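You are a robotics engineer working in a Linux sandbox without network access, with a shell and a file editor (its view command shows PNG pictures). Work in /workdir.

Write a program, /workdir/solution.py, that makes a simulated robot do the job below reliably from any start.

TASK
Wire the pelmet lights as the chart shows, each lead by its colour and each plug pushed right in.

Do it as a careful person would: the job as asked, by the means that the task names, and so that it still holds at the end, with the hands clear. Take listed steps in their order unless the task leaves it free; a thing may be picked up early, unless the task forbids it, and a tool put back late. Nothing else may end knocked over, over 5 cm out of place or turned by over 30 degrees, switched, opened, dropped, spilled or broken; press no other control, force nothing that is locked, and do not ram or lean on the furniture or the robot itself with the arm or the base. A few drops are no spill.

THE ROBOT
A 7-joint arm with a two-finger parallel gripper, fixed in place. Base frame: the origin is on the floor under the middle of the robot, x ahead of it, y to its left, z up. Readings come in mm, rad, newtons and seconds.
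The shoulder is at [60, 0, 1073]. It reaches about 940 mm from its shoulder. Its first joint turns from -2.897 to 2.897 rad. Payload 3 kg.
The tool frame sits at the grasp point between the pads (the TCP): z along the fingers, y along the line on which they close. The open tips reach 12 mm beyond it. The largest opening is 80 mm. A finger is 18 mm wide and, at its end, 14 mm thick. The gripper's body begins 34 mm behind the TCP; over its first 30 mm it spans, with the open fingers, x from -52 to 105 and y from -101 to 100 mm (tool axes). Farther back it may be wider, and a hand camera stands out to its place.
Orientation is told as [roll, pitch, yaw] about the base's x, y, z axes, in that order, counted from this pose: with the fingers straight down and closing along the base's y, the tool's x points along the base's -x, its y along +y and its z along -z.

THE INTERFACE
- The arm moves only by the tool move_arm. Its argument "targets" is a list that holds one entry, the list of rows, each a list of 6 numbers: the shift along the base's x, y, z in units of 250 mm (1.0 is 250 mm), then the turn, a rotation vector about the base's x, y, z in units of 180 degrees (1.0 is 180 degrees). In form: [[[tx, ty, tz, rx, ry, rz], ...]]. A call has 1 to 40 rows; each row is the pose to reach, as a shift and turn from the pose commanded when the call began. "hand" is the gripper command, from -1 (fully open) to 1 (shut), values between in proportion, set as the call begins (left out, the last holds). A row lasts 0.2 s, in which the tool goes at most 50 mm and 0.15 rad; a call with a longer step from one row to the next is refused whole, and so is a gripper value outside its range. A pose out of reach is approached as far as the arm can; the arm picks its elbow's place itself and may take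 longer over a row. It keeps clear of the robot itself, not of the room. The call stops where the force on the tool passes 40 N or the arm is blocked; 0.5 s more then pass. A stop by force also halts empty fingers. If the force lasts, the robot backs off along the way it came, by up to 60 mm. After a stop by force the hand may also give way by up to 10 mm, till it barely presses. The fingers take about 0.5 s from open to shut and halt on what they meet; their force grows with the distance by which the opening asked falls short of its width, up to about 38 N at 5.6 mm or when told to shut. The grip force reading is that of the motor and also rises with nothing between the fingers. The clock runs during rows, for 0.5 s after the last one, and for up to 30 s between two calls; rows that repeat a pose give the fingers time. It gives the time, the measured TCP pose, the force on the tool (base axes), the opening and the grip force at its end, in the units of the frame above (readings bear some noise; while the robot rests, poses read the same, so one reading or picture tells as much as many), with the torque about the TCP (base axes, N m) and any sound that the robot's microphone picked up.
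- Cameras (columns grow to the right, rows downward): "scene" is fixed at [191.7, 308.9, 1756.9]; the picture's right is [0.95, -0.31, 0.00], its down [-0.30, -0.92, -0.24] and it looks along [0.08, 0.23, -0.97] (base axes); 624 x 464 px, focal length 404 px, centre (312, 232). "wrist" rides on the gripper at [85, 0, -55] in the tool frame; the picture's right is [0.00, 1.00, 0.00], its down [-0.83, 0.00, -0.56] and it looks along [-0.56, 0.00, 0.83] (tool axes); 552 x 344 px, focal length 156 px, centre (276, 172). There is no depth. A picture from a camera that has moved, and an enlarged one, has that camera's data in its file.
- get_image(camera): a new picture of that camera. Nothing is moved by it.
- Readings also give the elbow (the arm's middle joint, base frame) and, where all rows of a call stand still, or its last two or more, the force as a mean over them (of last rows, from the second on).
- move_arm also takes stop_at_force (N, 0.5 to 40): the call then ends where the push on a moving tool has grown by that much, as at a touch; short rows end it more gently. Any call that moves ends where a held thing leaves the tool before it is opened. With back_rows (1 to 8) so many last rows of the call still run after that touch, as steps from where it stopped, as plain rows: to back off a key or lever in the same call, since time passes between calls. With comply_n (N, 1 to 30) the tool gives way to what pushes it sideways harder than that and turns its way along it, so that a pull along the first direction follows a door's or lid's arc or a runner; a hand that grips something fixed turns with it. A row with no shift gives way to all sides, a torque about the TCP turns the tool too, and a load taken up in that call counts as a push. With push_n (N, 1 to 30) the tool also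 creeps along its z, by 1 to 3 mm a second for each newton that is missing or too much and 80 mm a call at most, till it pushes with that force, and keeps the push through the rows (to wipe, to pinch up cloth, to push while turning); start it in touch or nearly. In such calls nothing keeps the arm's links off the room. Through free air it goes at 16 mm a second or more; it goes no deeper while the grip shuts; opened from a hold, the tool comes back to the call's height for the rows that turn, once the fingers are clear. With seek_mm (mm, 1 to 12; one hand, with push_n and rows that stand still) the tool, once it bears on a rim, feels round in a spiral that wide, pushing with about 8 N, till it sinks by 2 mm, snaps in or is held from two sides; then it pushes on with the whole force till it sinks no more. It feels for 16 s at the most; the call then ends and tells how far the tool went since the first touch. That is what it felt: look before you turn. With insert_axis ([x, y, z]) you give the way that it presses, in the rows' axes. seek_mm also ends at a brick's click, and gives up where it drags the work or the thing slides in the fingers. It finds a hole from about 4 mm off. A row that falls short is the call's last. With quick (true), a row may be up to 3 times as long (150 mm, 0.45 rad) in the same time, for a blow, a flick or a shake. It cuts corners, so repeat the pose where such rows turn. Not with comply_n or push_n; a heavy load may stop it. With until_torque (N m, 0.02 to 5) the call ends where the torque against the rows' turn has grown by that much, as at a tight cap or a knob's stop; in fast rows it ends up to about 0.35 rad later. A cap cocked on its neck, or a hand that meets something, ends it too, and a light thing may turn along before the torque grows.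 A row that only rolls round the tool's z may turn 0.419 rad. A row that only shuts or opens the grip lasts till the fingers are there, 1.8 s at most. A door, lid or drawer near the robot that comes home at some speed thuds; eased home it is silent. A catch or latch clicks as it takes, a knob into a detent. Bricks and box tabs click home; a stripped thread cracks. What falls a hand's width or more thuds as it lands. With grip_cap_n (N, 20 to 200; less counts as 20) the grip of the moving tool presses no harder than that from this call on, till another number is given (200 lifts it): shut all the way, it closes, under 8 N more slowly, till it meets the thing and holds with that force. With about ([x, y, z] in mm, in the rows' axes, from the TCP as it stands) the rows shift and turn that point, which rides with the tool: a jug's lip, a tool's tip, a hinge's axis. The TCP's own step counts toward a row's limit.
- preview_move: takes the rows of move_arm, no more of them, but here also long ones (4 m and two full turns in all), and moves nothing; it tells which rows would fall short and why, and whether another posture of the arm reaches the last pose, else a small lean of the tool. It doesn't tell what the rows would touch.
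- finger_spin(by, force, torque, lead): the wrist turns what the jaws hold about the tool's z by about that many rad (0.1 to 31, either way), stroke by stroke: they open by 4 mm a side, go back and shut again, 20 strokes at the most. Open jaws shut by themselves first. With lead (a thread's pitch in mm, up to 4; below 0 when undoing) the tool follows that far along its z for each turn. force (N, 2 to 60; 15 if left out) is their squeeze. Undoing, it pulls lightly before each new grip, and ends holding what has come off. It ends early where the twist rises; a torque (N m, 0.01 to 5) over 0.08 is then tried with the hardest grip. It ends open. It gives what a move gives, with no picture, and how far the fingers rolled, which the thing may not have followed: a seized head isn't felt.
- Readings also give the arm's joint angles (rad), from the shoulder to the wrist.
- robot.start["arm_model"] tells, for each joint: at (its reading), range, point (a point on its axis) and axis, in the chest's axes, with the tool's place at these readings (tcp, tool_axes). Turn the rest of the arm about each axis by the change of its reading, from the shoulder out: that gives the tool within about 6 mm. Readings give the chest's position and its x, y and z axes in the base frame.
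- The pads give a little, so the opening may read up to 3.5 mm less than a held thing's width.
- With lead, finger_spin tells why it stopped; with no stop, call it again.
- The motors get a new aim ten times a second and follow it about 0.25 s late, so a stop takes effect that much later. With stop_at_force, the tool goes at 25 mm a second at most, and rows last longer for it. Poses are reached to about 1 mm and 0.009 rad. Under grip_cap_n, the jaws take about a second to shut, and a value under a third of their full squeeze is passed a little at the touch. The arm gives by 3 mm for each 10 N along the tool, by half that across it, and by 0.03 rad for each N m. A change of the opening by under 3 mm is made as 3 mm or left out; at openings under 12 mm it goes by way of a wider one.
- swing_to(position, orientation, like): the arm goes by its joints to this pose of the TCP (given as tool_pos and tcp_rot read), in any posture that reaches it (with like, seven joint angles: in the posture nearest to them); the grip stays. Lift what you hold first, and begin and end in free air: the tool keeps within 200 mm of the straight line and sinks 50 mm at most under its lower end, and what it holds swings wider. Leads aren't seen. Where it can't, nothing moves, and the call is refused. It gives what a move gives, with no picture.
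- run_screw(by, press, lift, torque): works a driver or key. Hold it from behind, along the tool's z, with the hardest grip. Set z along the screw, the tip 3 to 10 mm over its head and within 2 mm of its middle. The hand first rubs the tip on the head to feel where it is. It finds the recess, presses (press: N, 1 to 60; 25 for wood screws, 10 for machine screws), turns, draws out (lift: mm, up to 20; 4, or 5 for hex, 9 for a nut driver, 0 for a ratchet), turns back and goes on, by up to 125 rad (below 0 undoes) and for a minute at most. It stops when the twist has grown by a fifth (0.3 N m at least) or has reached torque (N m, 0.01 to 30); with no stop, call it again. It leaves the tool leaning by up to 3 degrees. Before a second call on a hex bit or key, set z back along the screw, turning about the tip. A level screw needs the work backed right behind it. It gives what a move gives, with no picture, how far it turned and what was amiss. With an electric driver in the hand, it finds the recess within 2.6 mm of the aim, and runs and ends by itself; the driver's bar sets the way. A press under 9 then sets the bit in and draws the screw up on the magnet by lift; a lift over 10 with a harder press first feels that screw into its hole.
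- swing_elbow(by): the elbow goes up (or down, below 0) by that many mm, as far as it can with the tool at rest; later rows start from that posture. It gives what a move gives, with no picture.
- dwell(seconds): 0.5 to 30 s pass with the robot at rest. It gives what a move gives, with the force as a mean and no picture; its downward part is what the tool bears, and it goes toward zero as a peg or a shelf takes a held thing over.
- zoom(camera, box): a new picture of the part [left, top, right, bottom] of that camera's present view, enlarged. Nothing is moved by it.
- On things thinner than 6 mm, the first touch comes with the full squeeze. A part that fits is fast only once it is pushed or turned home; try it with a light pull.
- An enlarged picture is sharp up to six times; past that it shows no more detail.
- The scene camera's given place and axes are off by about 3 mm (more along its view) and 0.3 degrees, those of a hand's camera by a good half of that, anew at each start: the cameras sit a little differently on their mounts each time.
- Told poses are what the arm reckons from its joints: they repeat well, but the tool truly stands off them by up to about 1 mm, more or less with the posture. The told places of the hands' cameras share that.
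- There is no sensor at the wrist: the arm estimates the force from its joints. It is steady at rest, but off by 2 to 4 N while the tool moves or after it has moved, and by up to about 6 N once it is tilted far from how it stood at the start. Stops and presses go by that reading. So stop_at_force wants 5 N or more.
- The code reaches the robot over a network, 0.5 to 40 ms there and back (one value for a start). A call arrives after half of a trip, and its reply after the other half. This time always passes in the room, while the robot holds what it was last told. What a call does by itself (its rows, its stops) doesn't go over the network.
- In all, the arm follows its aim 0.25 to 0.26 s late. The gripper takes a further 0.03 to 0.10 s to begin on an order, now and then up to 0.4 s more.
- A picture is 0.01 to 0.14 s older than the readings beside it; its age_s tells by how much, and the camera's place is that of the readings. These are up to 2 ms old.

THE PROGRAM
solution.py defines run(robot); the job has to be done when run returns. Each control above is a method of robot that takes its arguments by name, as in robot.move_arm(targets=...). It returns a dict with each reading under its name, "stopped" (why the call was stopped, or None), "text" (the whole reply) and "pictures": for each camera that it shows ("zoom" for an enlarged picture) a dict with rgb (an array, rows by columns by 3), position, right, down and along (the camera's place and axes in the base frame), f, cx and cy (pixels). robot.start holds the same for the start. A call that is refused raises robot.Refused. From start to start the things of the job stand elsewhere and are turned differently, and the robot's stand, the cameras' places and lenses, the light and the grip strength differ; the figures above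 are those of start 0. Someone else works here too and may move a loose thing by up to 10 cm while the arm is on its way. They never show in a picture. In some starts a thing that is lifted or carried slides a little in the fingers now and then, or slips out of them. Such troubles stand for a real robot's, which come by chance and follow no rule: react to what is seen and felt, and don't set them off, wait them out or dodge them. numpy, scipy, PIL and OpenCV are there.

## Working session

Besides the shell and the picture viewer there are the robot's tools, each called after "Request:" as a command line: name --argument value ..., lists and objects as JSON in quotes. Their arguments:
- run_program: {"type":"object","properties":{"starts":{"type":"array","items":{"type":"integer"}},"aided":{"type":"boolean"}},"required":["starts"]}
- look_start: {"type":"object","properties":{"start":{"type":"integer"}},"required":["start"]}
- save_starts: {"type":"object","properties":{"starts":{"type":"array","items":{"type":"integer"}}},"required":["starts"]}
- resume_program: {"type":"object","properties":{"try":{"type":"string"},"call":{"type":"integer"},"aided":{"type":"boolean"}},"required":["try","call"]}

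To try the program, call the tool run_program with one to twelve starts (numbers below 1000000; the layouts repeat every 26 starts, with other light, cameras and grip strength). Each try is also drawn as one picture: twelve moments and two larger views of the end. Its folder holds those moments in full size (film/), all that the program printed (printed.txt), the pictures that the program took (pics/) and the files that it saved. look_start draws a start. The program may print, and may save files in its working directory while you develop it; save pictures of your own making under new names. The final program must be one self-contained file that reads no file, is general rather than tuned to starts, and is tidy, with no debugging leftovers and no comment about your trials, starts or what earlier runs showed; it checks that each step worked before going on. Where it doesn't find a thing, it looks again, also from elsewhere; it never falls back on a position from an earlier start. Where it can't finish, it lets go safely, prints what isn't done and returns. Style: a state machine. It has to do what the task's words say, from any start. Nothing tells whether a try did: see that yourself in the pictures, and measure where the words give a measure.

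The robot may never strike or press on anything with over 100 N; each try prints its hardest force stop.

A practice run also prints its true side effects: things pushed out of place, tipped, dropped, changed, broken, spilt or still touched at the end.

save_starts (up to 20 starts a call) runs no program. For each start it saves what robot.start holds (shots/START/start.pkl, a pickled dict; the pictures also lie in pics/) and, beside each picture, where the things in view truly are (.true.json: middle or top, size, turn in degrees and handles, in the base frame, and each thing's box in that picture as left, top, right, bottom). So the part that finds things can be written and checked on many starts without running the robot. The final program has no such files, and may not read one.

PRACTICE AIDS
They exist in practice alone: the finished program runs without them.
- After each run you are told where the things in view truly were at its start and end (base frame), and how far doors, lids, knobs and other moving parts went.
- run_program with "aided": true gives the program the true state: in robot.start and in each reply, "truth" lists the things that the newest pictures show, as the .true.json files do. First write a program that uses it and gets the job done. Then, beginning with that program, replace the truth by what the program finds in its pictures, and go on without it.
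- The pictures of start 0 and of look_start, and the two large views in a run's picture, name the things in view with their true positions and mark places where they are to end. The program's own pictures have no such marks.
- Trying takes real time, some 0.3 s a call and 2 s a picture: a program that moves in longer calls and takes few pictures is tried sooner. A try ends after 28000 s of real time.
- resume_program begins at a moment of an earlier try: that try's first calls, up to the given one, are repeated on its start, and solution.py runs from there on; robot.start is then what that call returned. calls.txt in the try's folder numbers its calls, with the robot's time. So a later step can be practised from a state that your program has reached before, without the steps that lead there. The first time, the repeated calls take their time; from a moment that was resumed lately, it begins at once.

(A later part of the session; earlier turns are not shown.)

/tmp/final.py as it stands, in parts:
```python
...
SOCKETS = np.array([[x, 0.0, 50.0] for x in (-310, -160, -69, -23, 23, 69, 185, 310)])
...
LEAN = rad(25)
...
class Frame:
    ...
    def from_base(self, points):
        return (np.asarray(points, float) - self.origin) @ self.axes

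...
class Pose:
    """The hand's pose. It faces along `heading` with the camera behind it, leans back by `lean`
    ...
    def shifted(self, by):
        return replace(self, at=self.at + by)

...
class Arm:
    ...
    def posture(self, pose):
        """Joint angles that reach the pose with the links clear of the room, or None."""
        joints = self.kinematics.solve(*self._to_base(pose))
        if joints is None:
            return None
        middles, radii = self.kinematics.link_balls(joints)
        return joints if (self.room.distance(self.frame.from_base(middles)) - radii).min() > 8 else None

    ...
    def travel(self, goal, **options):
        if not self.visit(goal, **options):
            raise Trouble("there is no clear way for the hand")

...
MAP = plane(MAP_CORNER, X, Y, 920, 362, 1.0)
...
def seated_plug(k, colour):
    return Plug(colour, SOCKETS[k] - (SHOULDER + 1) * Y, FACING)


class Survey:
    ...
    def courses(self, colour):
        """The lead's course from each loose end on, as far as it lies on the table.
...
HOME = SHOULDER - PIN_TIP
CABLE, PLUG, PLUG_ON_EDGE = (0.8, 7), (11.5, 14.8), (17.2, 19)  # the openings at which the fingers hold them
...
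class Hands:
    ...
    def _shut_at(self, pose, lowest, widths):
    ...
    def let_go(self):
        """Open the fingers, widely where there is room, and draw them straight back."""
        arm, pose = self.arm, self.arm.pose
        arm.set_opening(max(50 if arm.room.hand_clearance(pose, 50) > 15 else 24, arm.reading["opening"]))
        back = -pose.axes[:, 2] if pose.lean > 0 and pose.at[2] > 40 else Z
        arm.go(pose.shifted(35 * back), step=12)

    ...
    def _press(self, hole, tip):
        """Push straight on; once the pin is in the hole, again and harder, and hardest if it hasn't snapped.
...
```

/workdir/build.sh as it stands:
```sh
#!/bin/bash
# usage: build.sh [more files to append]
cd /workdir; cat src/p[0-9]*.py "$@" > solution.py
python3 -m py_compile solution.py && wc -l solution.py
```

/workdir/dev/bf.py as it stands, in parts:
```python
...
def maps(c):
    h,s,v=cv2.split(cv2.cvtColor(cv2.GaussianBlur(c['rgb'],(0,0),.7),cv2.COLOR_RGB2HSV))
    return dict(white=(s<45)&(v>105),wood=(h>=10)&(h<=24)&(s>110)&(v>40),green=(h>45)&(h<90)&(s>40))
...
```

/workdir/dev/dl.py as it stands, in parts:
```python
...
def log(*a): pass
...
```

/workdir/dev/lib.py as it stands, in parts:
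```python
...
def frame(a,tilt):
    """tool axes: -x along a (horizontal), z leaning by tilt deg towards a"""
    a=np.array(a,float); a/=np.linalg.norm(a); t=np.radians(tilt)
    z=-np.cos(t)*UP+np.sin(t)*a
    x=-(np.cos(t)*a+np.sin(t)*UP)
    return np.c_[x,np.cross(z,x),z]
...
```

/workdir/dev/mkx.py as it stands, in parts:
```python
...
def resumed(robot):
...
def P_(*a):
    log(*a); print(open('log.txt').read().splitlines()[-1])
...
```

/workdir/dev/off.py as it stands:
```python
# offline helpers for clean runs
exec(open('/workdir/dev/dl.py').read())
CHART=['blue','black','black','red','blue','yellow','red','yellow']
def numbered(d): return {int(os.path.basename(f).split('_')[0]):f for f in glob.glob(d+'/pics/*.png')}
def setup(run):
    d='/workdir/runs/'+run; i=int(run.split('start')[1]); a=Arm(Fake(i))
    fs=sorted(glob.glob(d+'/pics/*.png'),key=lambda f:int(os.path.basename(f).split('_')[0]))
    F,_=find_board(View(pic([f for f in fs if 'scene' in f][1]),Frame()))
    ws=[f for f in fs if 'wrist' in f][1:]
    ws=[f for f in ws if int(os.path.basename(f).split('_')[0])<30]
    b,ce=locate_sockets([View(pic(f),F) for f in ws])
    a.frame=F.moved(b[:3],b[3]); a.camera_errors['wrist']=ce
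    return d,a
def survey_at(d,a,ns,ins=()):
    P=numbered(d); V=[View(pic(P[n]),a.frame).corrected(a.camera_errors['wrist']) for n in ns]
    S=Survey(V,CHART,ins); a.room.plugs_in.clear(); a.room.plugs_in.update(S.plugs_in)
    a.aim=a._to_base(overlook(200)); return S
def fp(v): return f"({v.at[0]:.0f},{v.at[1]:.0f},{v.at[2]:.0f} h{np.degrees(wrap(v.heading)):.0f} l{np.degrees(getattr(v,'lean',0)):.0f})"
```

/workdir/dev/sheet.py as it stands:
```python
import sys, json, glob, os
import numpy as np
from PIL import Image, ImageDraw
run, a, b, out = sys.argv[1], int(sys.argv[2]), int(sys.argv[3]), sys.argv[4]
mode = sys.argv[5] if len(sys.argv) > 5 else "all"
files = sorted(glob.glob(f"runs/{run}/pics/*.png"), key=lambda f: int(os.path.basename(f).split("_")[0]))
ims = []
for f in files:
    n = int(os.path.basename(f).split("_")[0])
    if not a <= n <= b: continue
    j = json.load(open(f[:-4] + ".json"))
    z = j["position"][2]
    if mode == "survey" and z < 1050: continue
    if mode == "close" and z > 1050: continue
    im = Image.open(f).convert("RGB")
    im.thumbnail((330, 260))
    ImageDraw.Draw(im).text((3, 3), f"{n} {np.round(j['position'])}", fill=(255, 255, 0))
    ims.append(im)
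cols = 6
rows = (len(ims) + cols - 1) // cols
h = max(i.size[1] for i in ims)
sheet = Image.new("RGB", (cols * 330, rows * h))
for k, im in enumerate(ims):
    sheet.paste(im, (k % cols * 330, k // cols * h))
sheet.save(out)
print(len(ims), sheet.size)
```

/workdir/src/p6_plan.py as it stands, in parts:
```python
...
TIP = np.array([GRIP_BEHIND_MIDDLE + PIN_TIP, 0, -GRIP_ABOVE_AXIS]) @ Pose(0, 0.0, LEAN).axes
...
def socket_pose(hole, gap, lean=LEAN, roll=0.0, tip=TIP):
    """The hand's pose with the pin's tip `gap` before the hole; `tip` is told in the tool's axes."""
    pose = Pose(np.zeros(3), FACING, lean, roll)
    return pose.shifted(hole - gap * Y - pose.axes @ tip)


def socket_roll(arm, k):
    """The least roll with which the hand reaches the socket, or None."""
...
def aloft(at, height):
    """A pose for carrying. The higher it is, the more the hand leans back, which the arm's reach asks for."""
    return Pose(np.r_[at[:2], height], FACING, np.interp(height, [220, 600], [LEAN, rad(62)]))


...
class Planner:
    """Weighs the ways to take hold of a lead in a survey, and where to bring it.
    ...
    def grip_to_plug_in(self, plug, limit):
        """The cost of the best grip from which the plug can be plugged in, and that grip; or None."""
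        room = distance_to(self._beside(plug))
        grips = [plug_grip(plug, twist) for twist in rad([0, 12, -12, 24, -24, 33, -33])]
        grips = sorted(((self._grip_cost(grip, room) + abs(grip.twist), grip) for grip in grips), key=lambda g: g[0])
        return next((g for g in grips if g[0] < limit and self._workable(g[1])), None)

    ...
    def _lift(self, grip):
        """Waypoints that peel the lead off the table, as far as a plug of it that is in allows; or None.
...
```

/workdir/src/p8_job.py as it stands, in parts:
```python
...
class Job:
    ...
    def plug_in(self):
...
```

View /tmp/s1.png

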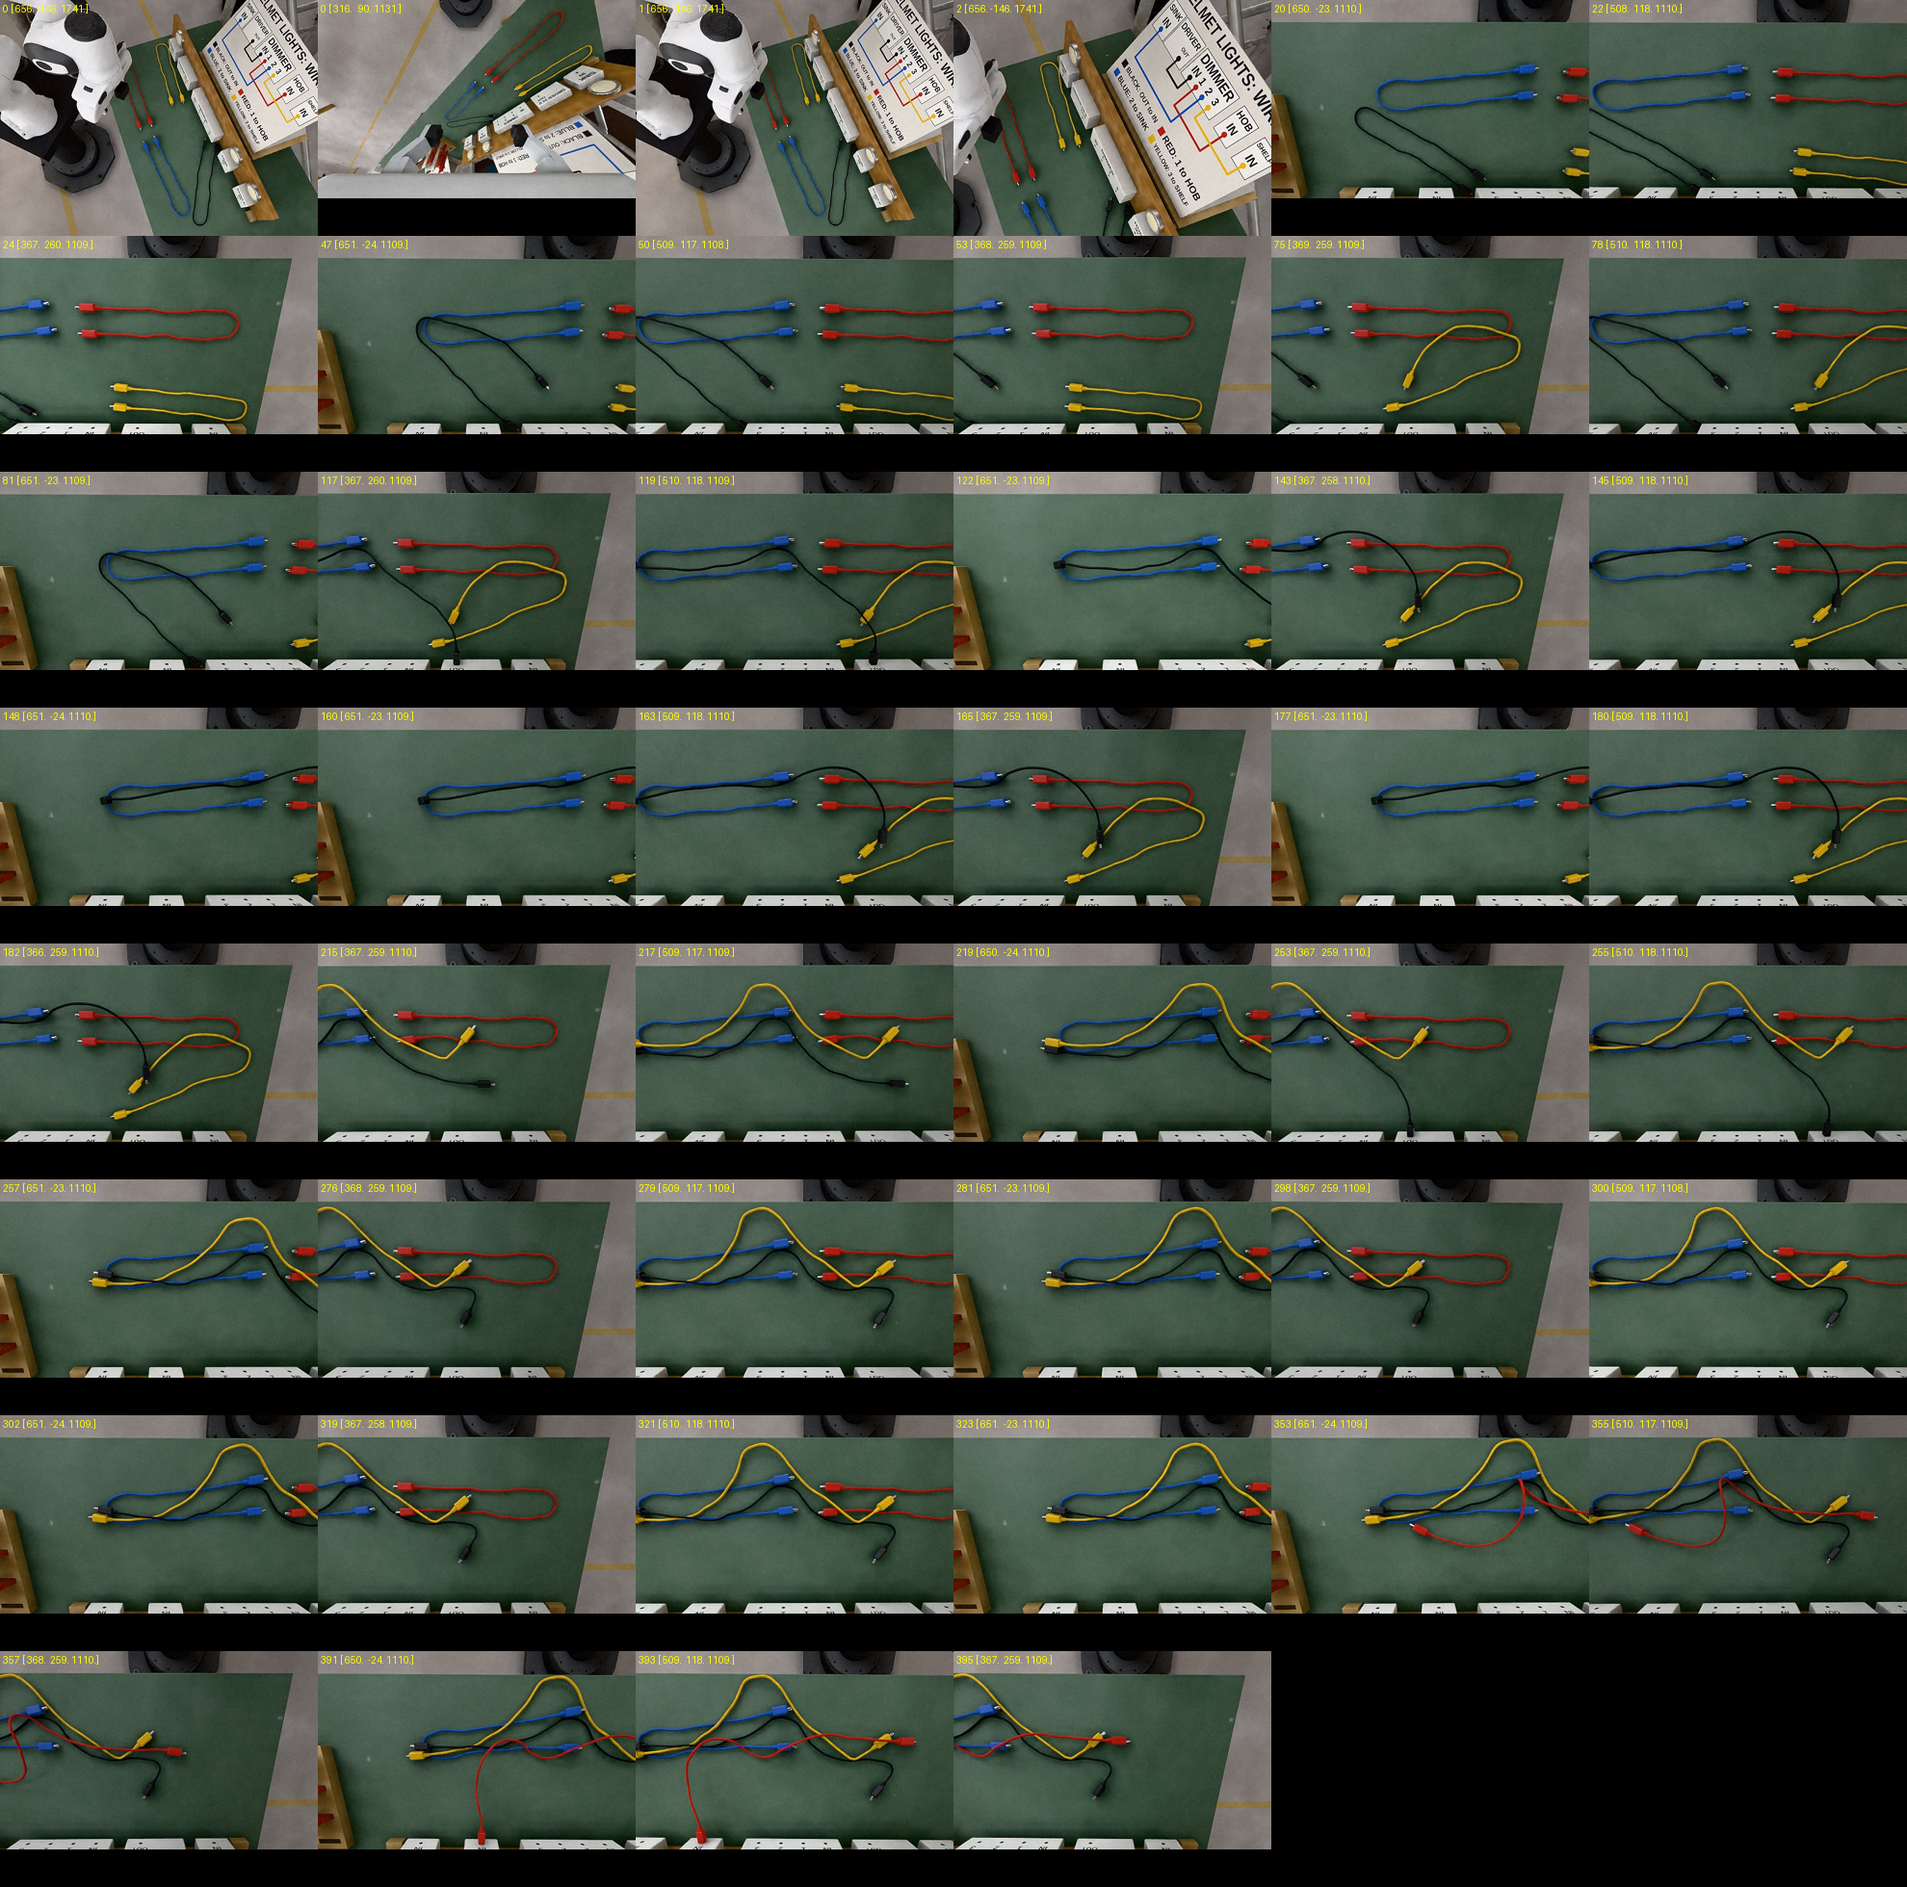

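```bash
cd /workdir; cat > /tmp/t1.py <<'EOF'
exec(open('/workdir/dev/off.py').read())
d,a=setup('044_start1663')
S=survey_at(d,a,(467,469,471))
pl=Planner(a,S,[],{'blue'})
for plug,course in S.courses('blue'):
    g=pl.grip_to_plug_in(plug,1.5); print(g and (g[0],fp(g[1].pose)))
    print('lift',pl._lift(g[1]))
    middle = MAP[S.maps['blue']].mean(0); middle = np.array([0.65 * -310 + 0.35 * middle[0], -170])
    for share in (1,.7,.4,0):
        over = np.array([share * np.clip(middle[0], -300, 300), -170])
        print(share, over, [(h,a.posture(aloft(over,h)) is not None) for h in (120,160,200,240,280)])
d,a=setup('044_start1687'); print(a.frame.origin,a.frame.yaw)
for ns in ((117,119,122),(253,255,257)):
    S=survey_at(d,a,ns); print(S.gaps)
fs=sorted(numbered(d)); S=survey_at(d,a,fs[-3:],range(8)); print(fs[-3:],S.gaps)
print(a.frame.from_base([519,356,789]),a.frame.from_base([584,293,790]),a.frame.from_base([414,463,790]))
print('roll',np.degrees(socket_roll(a,1)))
EOF
python3 /tmp/t1.py; sed -n 75,130p runs/044_start1687/calls.txt | tr '\n' ';'; python3 dev/sheet.py 044_start1687 82 300 /tmp/s1.png close
```

```text
(np.float64(0.5759586531581288), '(8,-82,14 h70 l25)')
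lift None
1 [-264.85060449 -170.        ] [(120, False), (160, False), (200, False), (240, False), (280, False)]
0.7 [-185.39542314 -170.        ] [(120, False), (160, False), (200, False), (240, False), (280, False)]
0.4 [-105.9402418 -170.       ] [(120, False), (160, True), (200, True), (240, True), (280, True)]
0 [  -0. -170.] [(120, True), (160, True), (200, True), (240, True), (280, True)]
[642.61193835 253.24840759 742.15880015] -0.7841585975212682
{0: None, 1: np.float64(0.0), 2: None, 3: None, 4: None, 5: None, 6: None, 7: None}
{0: None, 1: np.float64(0.0), 2: None, 3: None, 4: None, 5: None, 6: None, 7: None}
[825, 827, 829] {0: np.float64(0.0), 1: np.float64(0.0), 2: np.float64(0.0), 3: np.float64(0.0), 4: np.float64(0.0), 5: np.float64(0.0), 6: np.float64(0.0), 7: np.float64(0.0)}
[-160.08134884  -14.55207192   46.84119985] [-69.56999738 -13.25005211  47.84119985] [-309.98611828  -12.95204034   47.84119985]
roll 0.0
75 194.2 s move_arm;76 201.9 s move_arm;77 208.3 s move_arm;78 214.7 s move_arm;79 221.0 s move_arm;80 227.2 s move_arm;81 232.0 s move_arm;82 232.7 s move_arm;83 232.7 s zoom;84 234.4 s move_arm;85 234.4 s zoom;86 235.6 s move_arm;87 239.9 s move_arm;88 243.7 s move_arm;89 244.9 s move_arm;90 247.1 s move_arm;91 249.2 s move_arm;92 249.2 s zoom;93 251.1 s move_arm;94 251.1 s zoom;95 252.8 s move_arm;96 252.8 s zoom;97 256.2 s move_arm;98 258.3 s move_arm;99 262.6 s move_arm;100 263.9 s move_arm;101 265.8 s move_arm;102 270.1 s move_arm;103 274.6 s move_arm;104 280.1 s move_arm;105 286.9 s move_arm;106 289.2 s move_arm;107 290.5 s move_arm;108 292.6 s move_arm;109 295.8 s move_arm;110 301.3 s move_arm;111 309.0 s move_arm;112 310.5 s swing_to;113 312.7 s move_arm;114 312.8 s zoom;115 321.5 s move_arm;116 321.5 s zoom;117 330.2 s move_arm;118 330.2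 s zoom;119 335.9 s move_arm;120 338.1 s move_arm;121 338.1 s zoom;122 339.6 s move_arm;123 341.8 s move_arm;124 343.2 s move_arm;125 348.7 s move_arm;126 356.4 s move_arm;127 358.6 s swing_to;128 359.5 s move_arm;129 359.5 s zoom;130 368.2 s move_arm;14 (1980, 618)
```

View /tmp/s1.png

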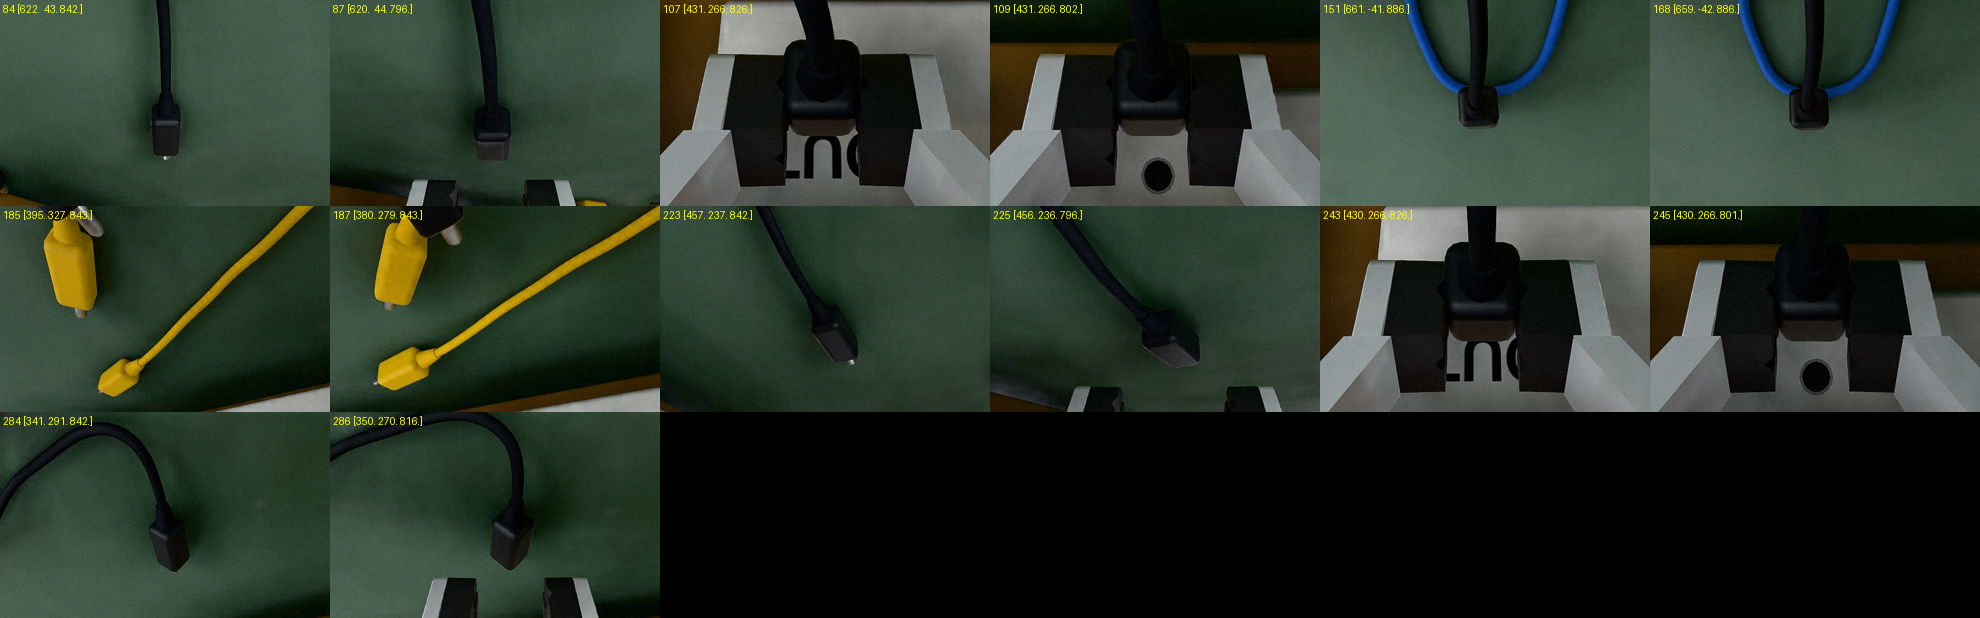

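```bash
cd /workdir; sed -n '/def _sight/,$p' src/p7_hands.py; grep -h -E "press|gaps|snap|PRESS" runs/038_start523/log.txt | sed -n 1,60p | cut -c1-210
python3 - <<'EOF'
exec(open('/workdir/dev/off.py').read())
for run in ('044_start1687','044_start1663','044_start1809','044_start1608','044_start1709'):
    d,a=setup(run)
    open(d+'/log.txt','w').write(f"[0] FRAME {[*a.frame.origin.tolist(),a.frame.yaw]}\n[0] CAM {a.camera_errors['wrist'].tolist()}\n")
EOF
```

```text
    def _sight(self, k, roll):
        """Look at the held plug from above the hole and from below it, where the hole shows too.

        Gives the hole, the plug's tip in the tool's axes, and the plug's pitch.
        """
        arm, level, views = self.arm, Pose(0, 0.0, LEAN).axes, []
        for up in (11, -13):
            arm.go(socket_pose(SOCKETS[k] + up * Z, STANDOFF, LEAN, roll), step=10)
            at, axes = arm.measured.at, arm.measured.axes @ level.T
            view = arm.look(at + grid([0], [-20, 20], [-22, 14]) @ axes.T)
            views.append(view.told_in(at, axes))
        truth(arm, axes)
        hole, plug = find_hole(view, SOCKETS[k], 4, 6.0), held_plug(views)
        log("held", plug, "tip", plug.point(PIN_TIP), "hole", hole if hole is None else hole - SOCKETS[k])
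        return SOCKETS[k] if hole is None else hole, plug.point(PIN_TIP) @ level, plug.pitch

    def plug_in(self, k):
        """Push the held plug in till it snaps; if it won't, try a little higher, lower and tilted.

        Gives whether it is known to be home, which it is not if the fingers came up against the module.
        """
        arm, roll = self.arm, socket_roll(self.arm, k)
        arm.travel(socket_pose(SOCKETS[k] + 11 * Z, STANDOFF, LEAN, roll))
        for up, tilt in ((0, 0), (0, -3), (2, 0), (-2, 3)):
            if arm.reading["opening"] < PLUG[0] - 0.5:
                raise Trouble("the plug has slipped")
            hole, tip, pitch = self._sight(k, roll)
            leans = np.linspace(np.clip(LEAN - pitch + rad(tilt), rad(13), rad(37)), LEAN, 7)
            lean = next((v for v in leans if arm.fits(socket_pose(hole, HOME, v, roll, tip), 26, 0)), LEAN)
            if abs(lean + pitch - LEAN) > rad(9):
                raise Trouble("the plug sits askew in the fingers")
            arm.go(socket_pose(hole + up * Z, STANDOFF - 3, lean, roll, tip), step=8)
            snapped, fingers_touch = self._press(hole, tip)
            if snapped or fingers_touch:
                return not fingers_touch
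            arm.go(arm.pose.shifted(-20 * Y), step=5)
        raise Trouble("the plug does not snap in")

    def _press(self, hole, tip):
        """Push straight on; once the pin is in the hole, again and harder, and hardest if it hasn't snapped.

        Gives whether the plug snapped in, and whether the fingers came up against the module.
        """
        arm, snapped = self.arm, False
        for force, step in ((22, 1.5), (30, 1.0), (36, 0.6)):
            arm.feel(arm.pose.shifted(24 * step * Y), force, step)
            snapped |= "snap" in arm.reading["text"]
            depth = (arm.measured.at + arm.measured.axes @ tip - hole)[1]
            log("pressed", force, snapped, arm.measured.at + arm.measured.axes @ tip - hole, np.degrees(arm.measured.lean))
            if force >= 30 if snapped else depth < 2:
                break
        return snapped, depth > FINGERS_AT_FACE

    def press_home(self, k, gap):
        """Take a plug that stands in its socket, `gap` short of home, and push it on. Gives whether it is home.

        Unless it snaps, it is tried with a light pull, and if it comes out it is plugged in anew.
        """
        arm, roll = self.arm, socket_roll(self.arm, k)
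        pose = socket_pose(SOCKETS[k], HOME + gap + 1, LEAN, roll)
        arm.travel(pose.shifted(-35 * pose.axes[:, 2]), opening=26)
        self._shut_at(pose, pose, [PLUG])
        snapped, fingers_touch = self._press(SOCKETS[k], TIP)
        if not snapped:
            if not arm.feel(arm.pose.shifted(-24 * Y), 13, 1.0):
                log("came out")
                return self.plug_in(k)
            _, fingers_touch = self._press(SOCKETS[k], TIP)
        return not fingers_touch
[21] gaps {0: None, 1: None, 2: None, 3: None, 4: None, 5: None, 6: None, 7: None}
[46]    < stopped in row 18: the force on the tool changed by as much as was ask ['heard: snap'] [-1.8, -2.1, -0.4]
[46] pressed 22 True [-0.0, 9.4, 0.4] 20.68
[47] pressed 30 True [0.0, 9.4, 0.4] 20.91
[55] gaps {0: None, 1: np.float64(0.0), 2: None, 3: None, 4: None, 5: None, 6: None, 7: None}
[76]    < stopped in row 16: the force on the tool changed by as much as was ask ['heard: snap'] [-3.9, 2.2, -1.7]
[76] pressed 22 True [-0.4, 7.2, -0.1] 27.39
[77] pressed 30 True [-0.4, 7.2, -0.1] 27.50
[86] gaps {0: None, 1: np.float64(0.0), 2: np.float64(0.0), 3: None, 4: None, 5: None, 6: None, 7: None}
[113]    < stopped in row 17: the force on the tool changed by as much as was ask ['heard: snap'] [-2.1, 0.7, -1.3]
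[113] pressed 22 True [0.2, 9.5, -0.1] 17.92
[114] pressed 30 True [0.2, 9.5, -0.1] 17.96
[123] gaps {0: 0.5, 1: np.float64(0.0), 2: np.float64(0.0), 3: None, 4: None, 5: None, 6: None, 7: None}
[145]    < stopped in row 19: the force on the tool changed by as much as was ask ['heard: snap'] [-1.7, 2.2, -0.5]
[145] pressed 22 True [-0.1, 11.8, -0.1] 22.92
[146] pressed 30 True [-0.2, 11.9, -0.1] 22.80
[155] gaps {0: np.float64(0.0), 1: np.float64(0.0), 2: np.float64(0.0), 3: None, 4: np.float64(0.0), 5: None, 6: None, 7: None}
[180] gaps {0: 0.25, 1: np.float64(0.0), 2: np.float64(0.0), 3: None, 4: 0.25, 5: None, 6: None, 7: None}
[209] gaps {0: np.float64(0.0), 1: np.float64(0.0), 2: 0.25, 3: None, 4: 0.25, 5: None, 6: None, 7: None}
[237] gaps {0: np.float64(0.0), 1: 0.25, 2: np.float64(0.0), 3: None, 4: np.float64(0.0), 5: None, 6: None, 7: None}
[263] pressed 22 False [-0.0, 6.8, -0.2] 24.06
[264]    < stopped in row 14: the force on the tool changed by as much as was ask ['heard: snap'] [-6.4, 0.9, 0.0]
[264] pressed 30 True [-0.2, 10.7, -0.4] 24.18
[272] gaps {0: np.float64(0.0), 1: np.float64(0.0), 2: np.float64(0.0), 3: None, 4: np.float64(0.0), 5: None, 6: 0.25, 7: None}
[295] gaps {0: 0.25, 1: 0.25, 2: 0.25, 3: None, 4: np.float64(0.0), 5: None, 6: np.float64(0.0), 7: None}
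[315] pressed 22 False [-0.1, 1.2, -1.2] 18.68
[322] pressed 22 False [-0.1, 2.0, -0.9] 19.02
[323] pressed 30 False [-0.2, 2.1, -0.9] 18.91
[324] pressed 36 False [-0.3, 2.4, -1.3] 18.28
[343] gaps {0: 0.25, 1: np.float64(0.0), 2: 0.25, 3: None, 4: 0.5, 5: None, 6: np.float64(0.0), 7: None}
[362] pressed 22 False [-0.1, 4.2, -0.2] 17.30
[363]    < stopped in row 14: the force on the tool changed by as much as was ask ['heard: snap'] [-4.8, 1.7, -1.2]
[363] pressed 30 True [-0.3, 6.3, 0.0] 17.02
[372] gaps {0: 0.5, 1: 0.25, 2: 0.75, 3: 0.5, 4: 0.75, 5: None, 6: np.float64(0.0), 7: None}
[399] pressed 22 False [0.1, 2.3, -0.4] 29.28
[400]    < stopped in row 25: the force on the tool changed by as much as was ask ['heard: snap'] [-3.0, 0.6, 3.2]
[400] pressed 30 True [-0.1, 16.5, -0.1] 28.59
[409] gaps {0: 0.5, 1: 0.5, 2: 0.5, 3: np.float64(0.0), 4: 0.25, 5: None, 6: np.float64(0.0), 7: np.float64(0.0)}
[409] PRESS 7
[414] pressed 22 False [-1.0, 9.1, -0.7] 24.52
[415] pressed 30 False [-1.0, 9.3, -0.8] 23.95
[416] pressed 36 False [-1.2, 9.6, -0.9] 23.61
[418] pressed 22 False [-1.2, 9.7, -0.9] 23.32
[419] pressed 30 False [-1.3, 9.7, -0.9] 23.21
[420] pressed 36 False [-1.2, 9.8, -1.3] 22.69
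[429] gaps {0: np.float64(0.0), 1: np.float64(0.0), 2: np.float64(0.0), 3: np.float64(0.0), 4: np.float64(0.0), 5: None, 6: np.float64(0.0), 7: np.float64(0.0)}
[447] gaps {0: 0.25, 1: 0.25, 2: 0.25, 3: np.float64(0.0), 4: 0.25, 5: None, 6: np.float64(0.0), 7: np.float64(0.0)}
[469] gaps {0: 0.5, 1: 0.25, 2: 0.25, 3: np.float64(0.0), 4: 0.25, 5: None, 6: np.float64(0.0), 7: np.float64(0.0)}
[489]    < stopped in row 18: the force on the tool changed by as much as was ask ['heard: snap'] [-1.1, 1.0, -1.0]
[489] pressed 22 True [0.0, 10.1, -0.2] 23.66
[490] pressed 30 True [-0.1, 10.1, -0.2] 23.66
[500] gaps {0: np.float64(0.0), 1: np.float64(0.0), 2: 0.5, 3: 0.25, 4: 0.5, 5: np.float64(0.0), 6: np.float64(0.0), 7: np.float64(0.0)}
```

```bash
cd /workdir; cat > dev/x8.py <<'EOF'
def tt(a,label):
    a.robot.zoom(camera='wrist',box=[200,100,350,250]); m=a.measured
    axes=m.axes@Pose(0,0.0,LEAN).axes.T
    for t in a.robot.last.get('truth',[]):
        if t['name'].endswith(' plug') and np.linalg.norm(a.frame.from_base(t['centre'])-m.at)<60:
            P_(label,'hand',m,'plug',t['centre'],a.frame.from_base(t['centre']),'inhand',(a.frame.from_base(t['centre'])-m.at)@axes,'tilt',t['tilt'],'grip',a.reading['grip_force'],a.reading['opening'])
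def run(robot):
    job=resumed(robot); a=job.arm; h=job.hands
    feel=a.feel
    def f(goal,force,step=2.0):
        r=feel(goal,force,step); P_('feel',force,r,'snap' in a.reading['text'],[l for l in a.reading['text'].split('\n') if 'heard' in l]); tt(a,'  after'); return r
    a.feel=f
    a.wary=True
    tt(a,'start')
    P_('home?',h.plug_in(1)); h.let_go(); tt(a,'let go')
    pose = socket_pose(SOCKETS[1], HOME + 1, LEAN, 0)
    a.room.plugs_in[1]=seated_plug(1,'black')
    a.travel(pose.shifted(-35 * pose.axes[:, 2]), opening=26)
    h._shut_at(pose,pose,[PLUG])
    P_('press',h._press(SOCKETS[1],TIP))
    for F in (5,7,10,13):
        if not a.feel(a.pose.shifted(-12*Y),F,0.6): break
    print(open('log.txt').read())
EOF
python3 dev/mkx.py 044_start1687 dev/x8.py
```

```text
1849 solution.py
```

Request:
resume_program --try "044_start1687" --call 80 --aided true

```text
start 1687: the program ran to its end; ended at 276 s after 33 calls; force stops 2, the hardest at 40 N; side effects: pl black lead a is still touched; picture: runs/046_start1687/film.png
truly, at the start (base frame, mm): black lead middle [749.0, 25.0, 743.0]; black plug middle [693.0, 175.0, 747.0], turned 103.0 degrees; black plug middle [738.0, 184.0, 747.0], turned -40.0 degrees; red lead middle [340.0, 273.0, 743.0]; red plug middle [432.0, 142.0, 747.0], turned 55.0 degrees; red plug middle [465.0, 174.0, 747.0], turned -136.0 degrees; blue lead middle [630.0, -8.0, 743.0]; blue plug middle [494.0, 73.0, 747.0], turned -75.0 degrees; blue plug middle [522.0, 110.0, 747.0], turned 156.0 degrees; yellow lead middle [424.0, 427.0, 743.0]; yellow plug middle [504.0, 289.0, 747.0], turned -144.0 degrees; yellow plug middle [540.0, 318.0, 747.0], turned 61.0 degrees
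truly, at the end (base frame, mm): black lead middle [549.0, 107.0, 769.0]; black plug middle [509.0, 347.0, 789.0], turned 141.0 degrees; black plug middle [718.0, -92.0, 760.0], turned 51.0 degrees; red lead middle [340.0, 273.0, 743.0]; red plug middle [432.0, 142.0, 747.0], turned 55.0 degrees; red plug middle [465.0, 174.0, 747.0], turned 117.0 degrees; blue lead middle [629.0, -10.0, 743.0]; blue plug middle [494.0, 73.0, 747.0], turned 161.0 degrees; blue plug middle [522.0, 110.0, 747.0], turned -179.0 degrees; yellow lead middle [366.0, 351.0, 745.0]; yellow plug middle [472.0, 299.0, 749.0], turned 19.0 degrees; yellow plug middle [541.0, 317.0, 747.0], turned 99.0 degrees; wiring chart middle [763.0, 386.0, 1013.0], turned -45.0 degrees
eard: snap'] [1.4, -2.6, -0.7]
[9] feel 22 True True ['heard: snap']
[10]   after hand (-161.3,-18.7,55.3 h90 l25 r0) plug [519.0, 357.0, 790.0] [-160.8, -13.8, 47.8] inhand [4.9, -0.5, -7.5] tilt 90 grip 29.20 13.40
[10] pressed 22 True [-0.0, 10.3, -0.4] 25.21
[11] feel 30 True False []
[12]   after hand (-161.4,-18.4,55.0 h90 l25 r0) plug [520.0, 357.0, 790.0] [-160.1, -13.1, 47.8] inhand [5.2, -1.3, -7.2] tilt 90 grip 29.90 13.40
[12] pressed 30 True [-0.1, 10.7, -0.6] 25.32
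[12] home? True
[15] let go hand (-161.2,-32.9,87.1 h90 l26 r-0) plug [520.0, 357.0, 790.0] [-160.1, -13.1, 47.8] inhand [19.2, -1.0, -39.6] tilt 90 grip 0.10 24.40
[17] feel 7 False False []
[18]   after hand (-159.6,-19.3,57.0 h90 l25 r0) plug [520.0, 357.0, 790.0] [-160.1, -13.1, 47.8] inhand [6.1, 0.5, -9.2] tilt 90 grip 0.00 24.40
[19] shut 13.40 0.44
[20] feel 22 True False []
[21]   after hand (-161.4,-19.4,56.8 h90 l25 r0) plug [520.0, 357.0, 790.0] [-160.1, -13.1, 47.8] inhand [6.2, -1.3, -9.0] tilt 90 grip 30.30 13.40
[21] pressed 22 False [-1.4, 9.7, 0.3] 25.10
[22]    < stopped in row 16: the force on the tool passed its limit at 40 N (the [] [-3.8, -4.2, 2.9]
[22] feel 30 True False []
[23]   after hand (-161.1,-14.1,56.1 h90 l25 r0) plug [520.0, 357.0, 790.0] [-160.1, -13.1, 47.8] inhand [1.1, -1.0, -8.3] tilt 90 grip 30.20 13.30
[23] pressed 30 False [-1.1, 14.8, -0.7] 24.52
[24]    < stopped in row 24: the force on the tool passed its limit at 40 N (the [] [-5.2, -6.3, 5.1]
[24] feel 36 True False []
[25]   after hand (-160.9,-12.2,55.4 h90 l24 r1) plug [520.0, 357.0, 790.0] [-160.1, -13.1, 47.8] inhand [-0.8, -0.9, -7.6] tilt 90 grip 30.00 13.30
[25] pressed 36 False [-0.9, 16.6, -1.8] 23.72
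[25] press (False, np.True_)
[26] feel 5 True False []
[27]   after hand (-160.9,-12.3,55.4 h90 l24 r1) plug [520.0, 357.0, 790.0] [-160.1, -13.1, 47.8] inhand [-0.7, -0.9, -7.6] tilt 90 grip 30.30 13.30
[28] feel 7 True False []
[29]   after hand (-160.9,-12.3,55.4 h90 l24 r1) plug [520.0, 357.0, 790.0] [-160.1, -13.1, 47.8] inhand [-0.7, -0.9, -7.6] tilt 90 grip 30.30 13.30
[30] feel 10 True False []
[31]   after hand (-161.2,-14.4,55.6 h90 l24 r0) plug [518.0, 356.0, 790.0] [-160.8, -15.3, 47.8] inhand [-0.7, -0.5, -7.8] tilt 90 grip 30.50 13.30
[32]    <  ['heard: pop'] [0.7, -2.3, 2.9]
[32] feel 13 False False ['heard: pop']
[33]   after hand (-161.6,-26.6,54.7 h90 l23 r1) plug [509.0, 347.0, 789.0] [-160.8, -28.0, 46.8] inhand [-1.1, -0.9, -7.9] tilt 90 grip 29.70 13.30
```

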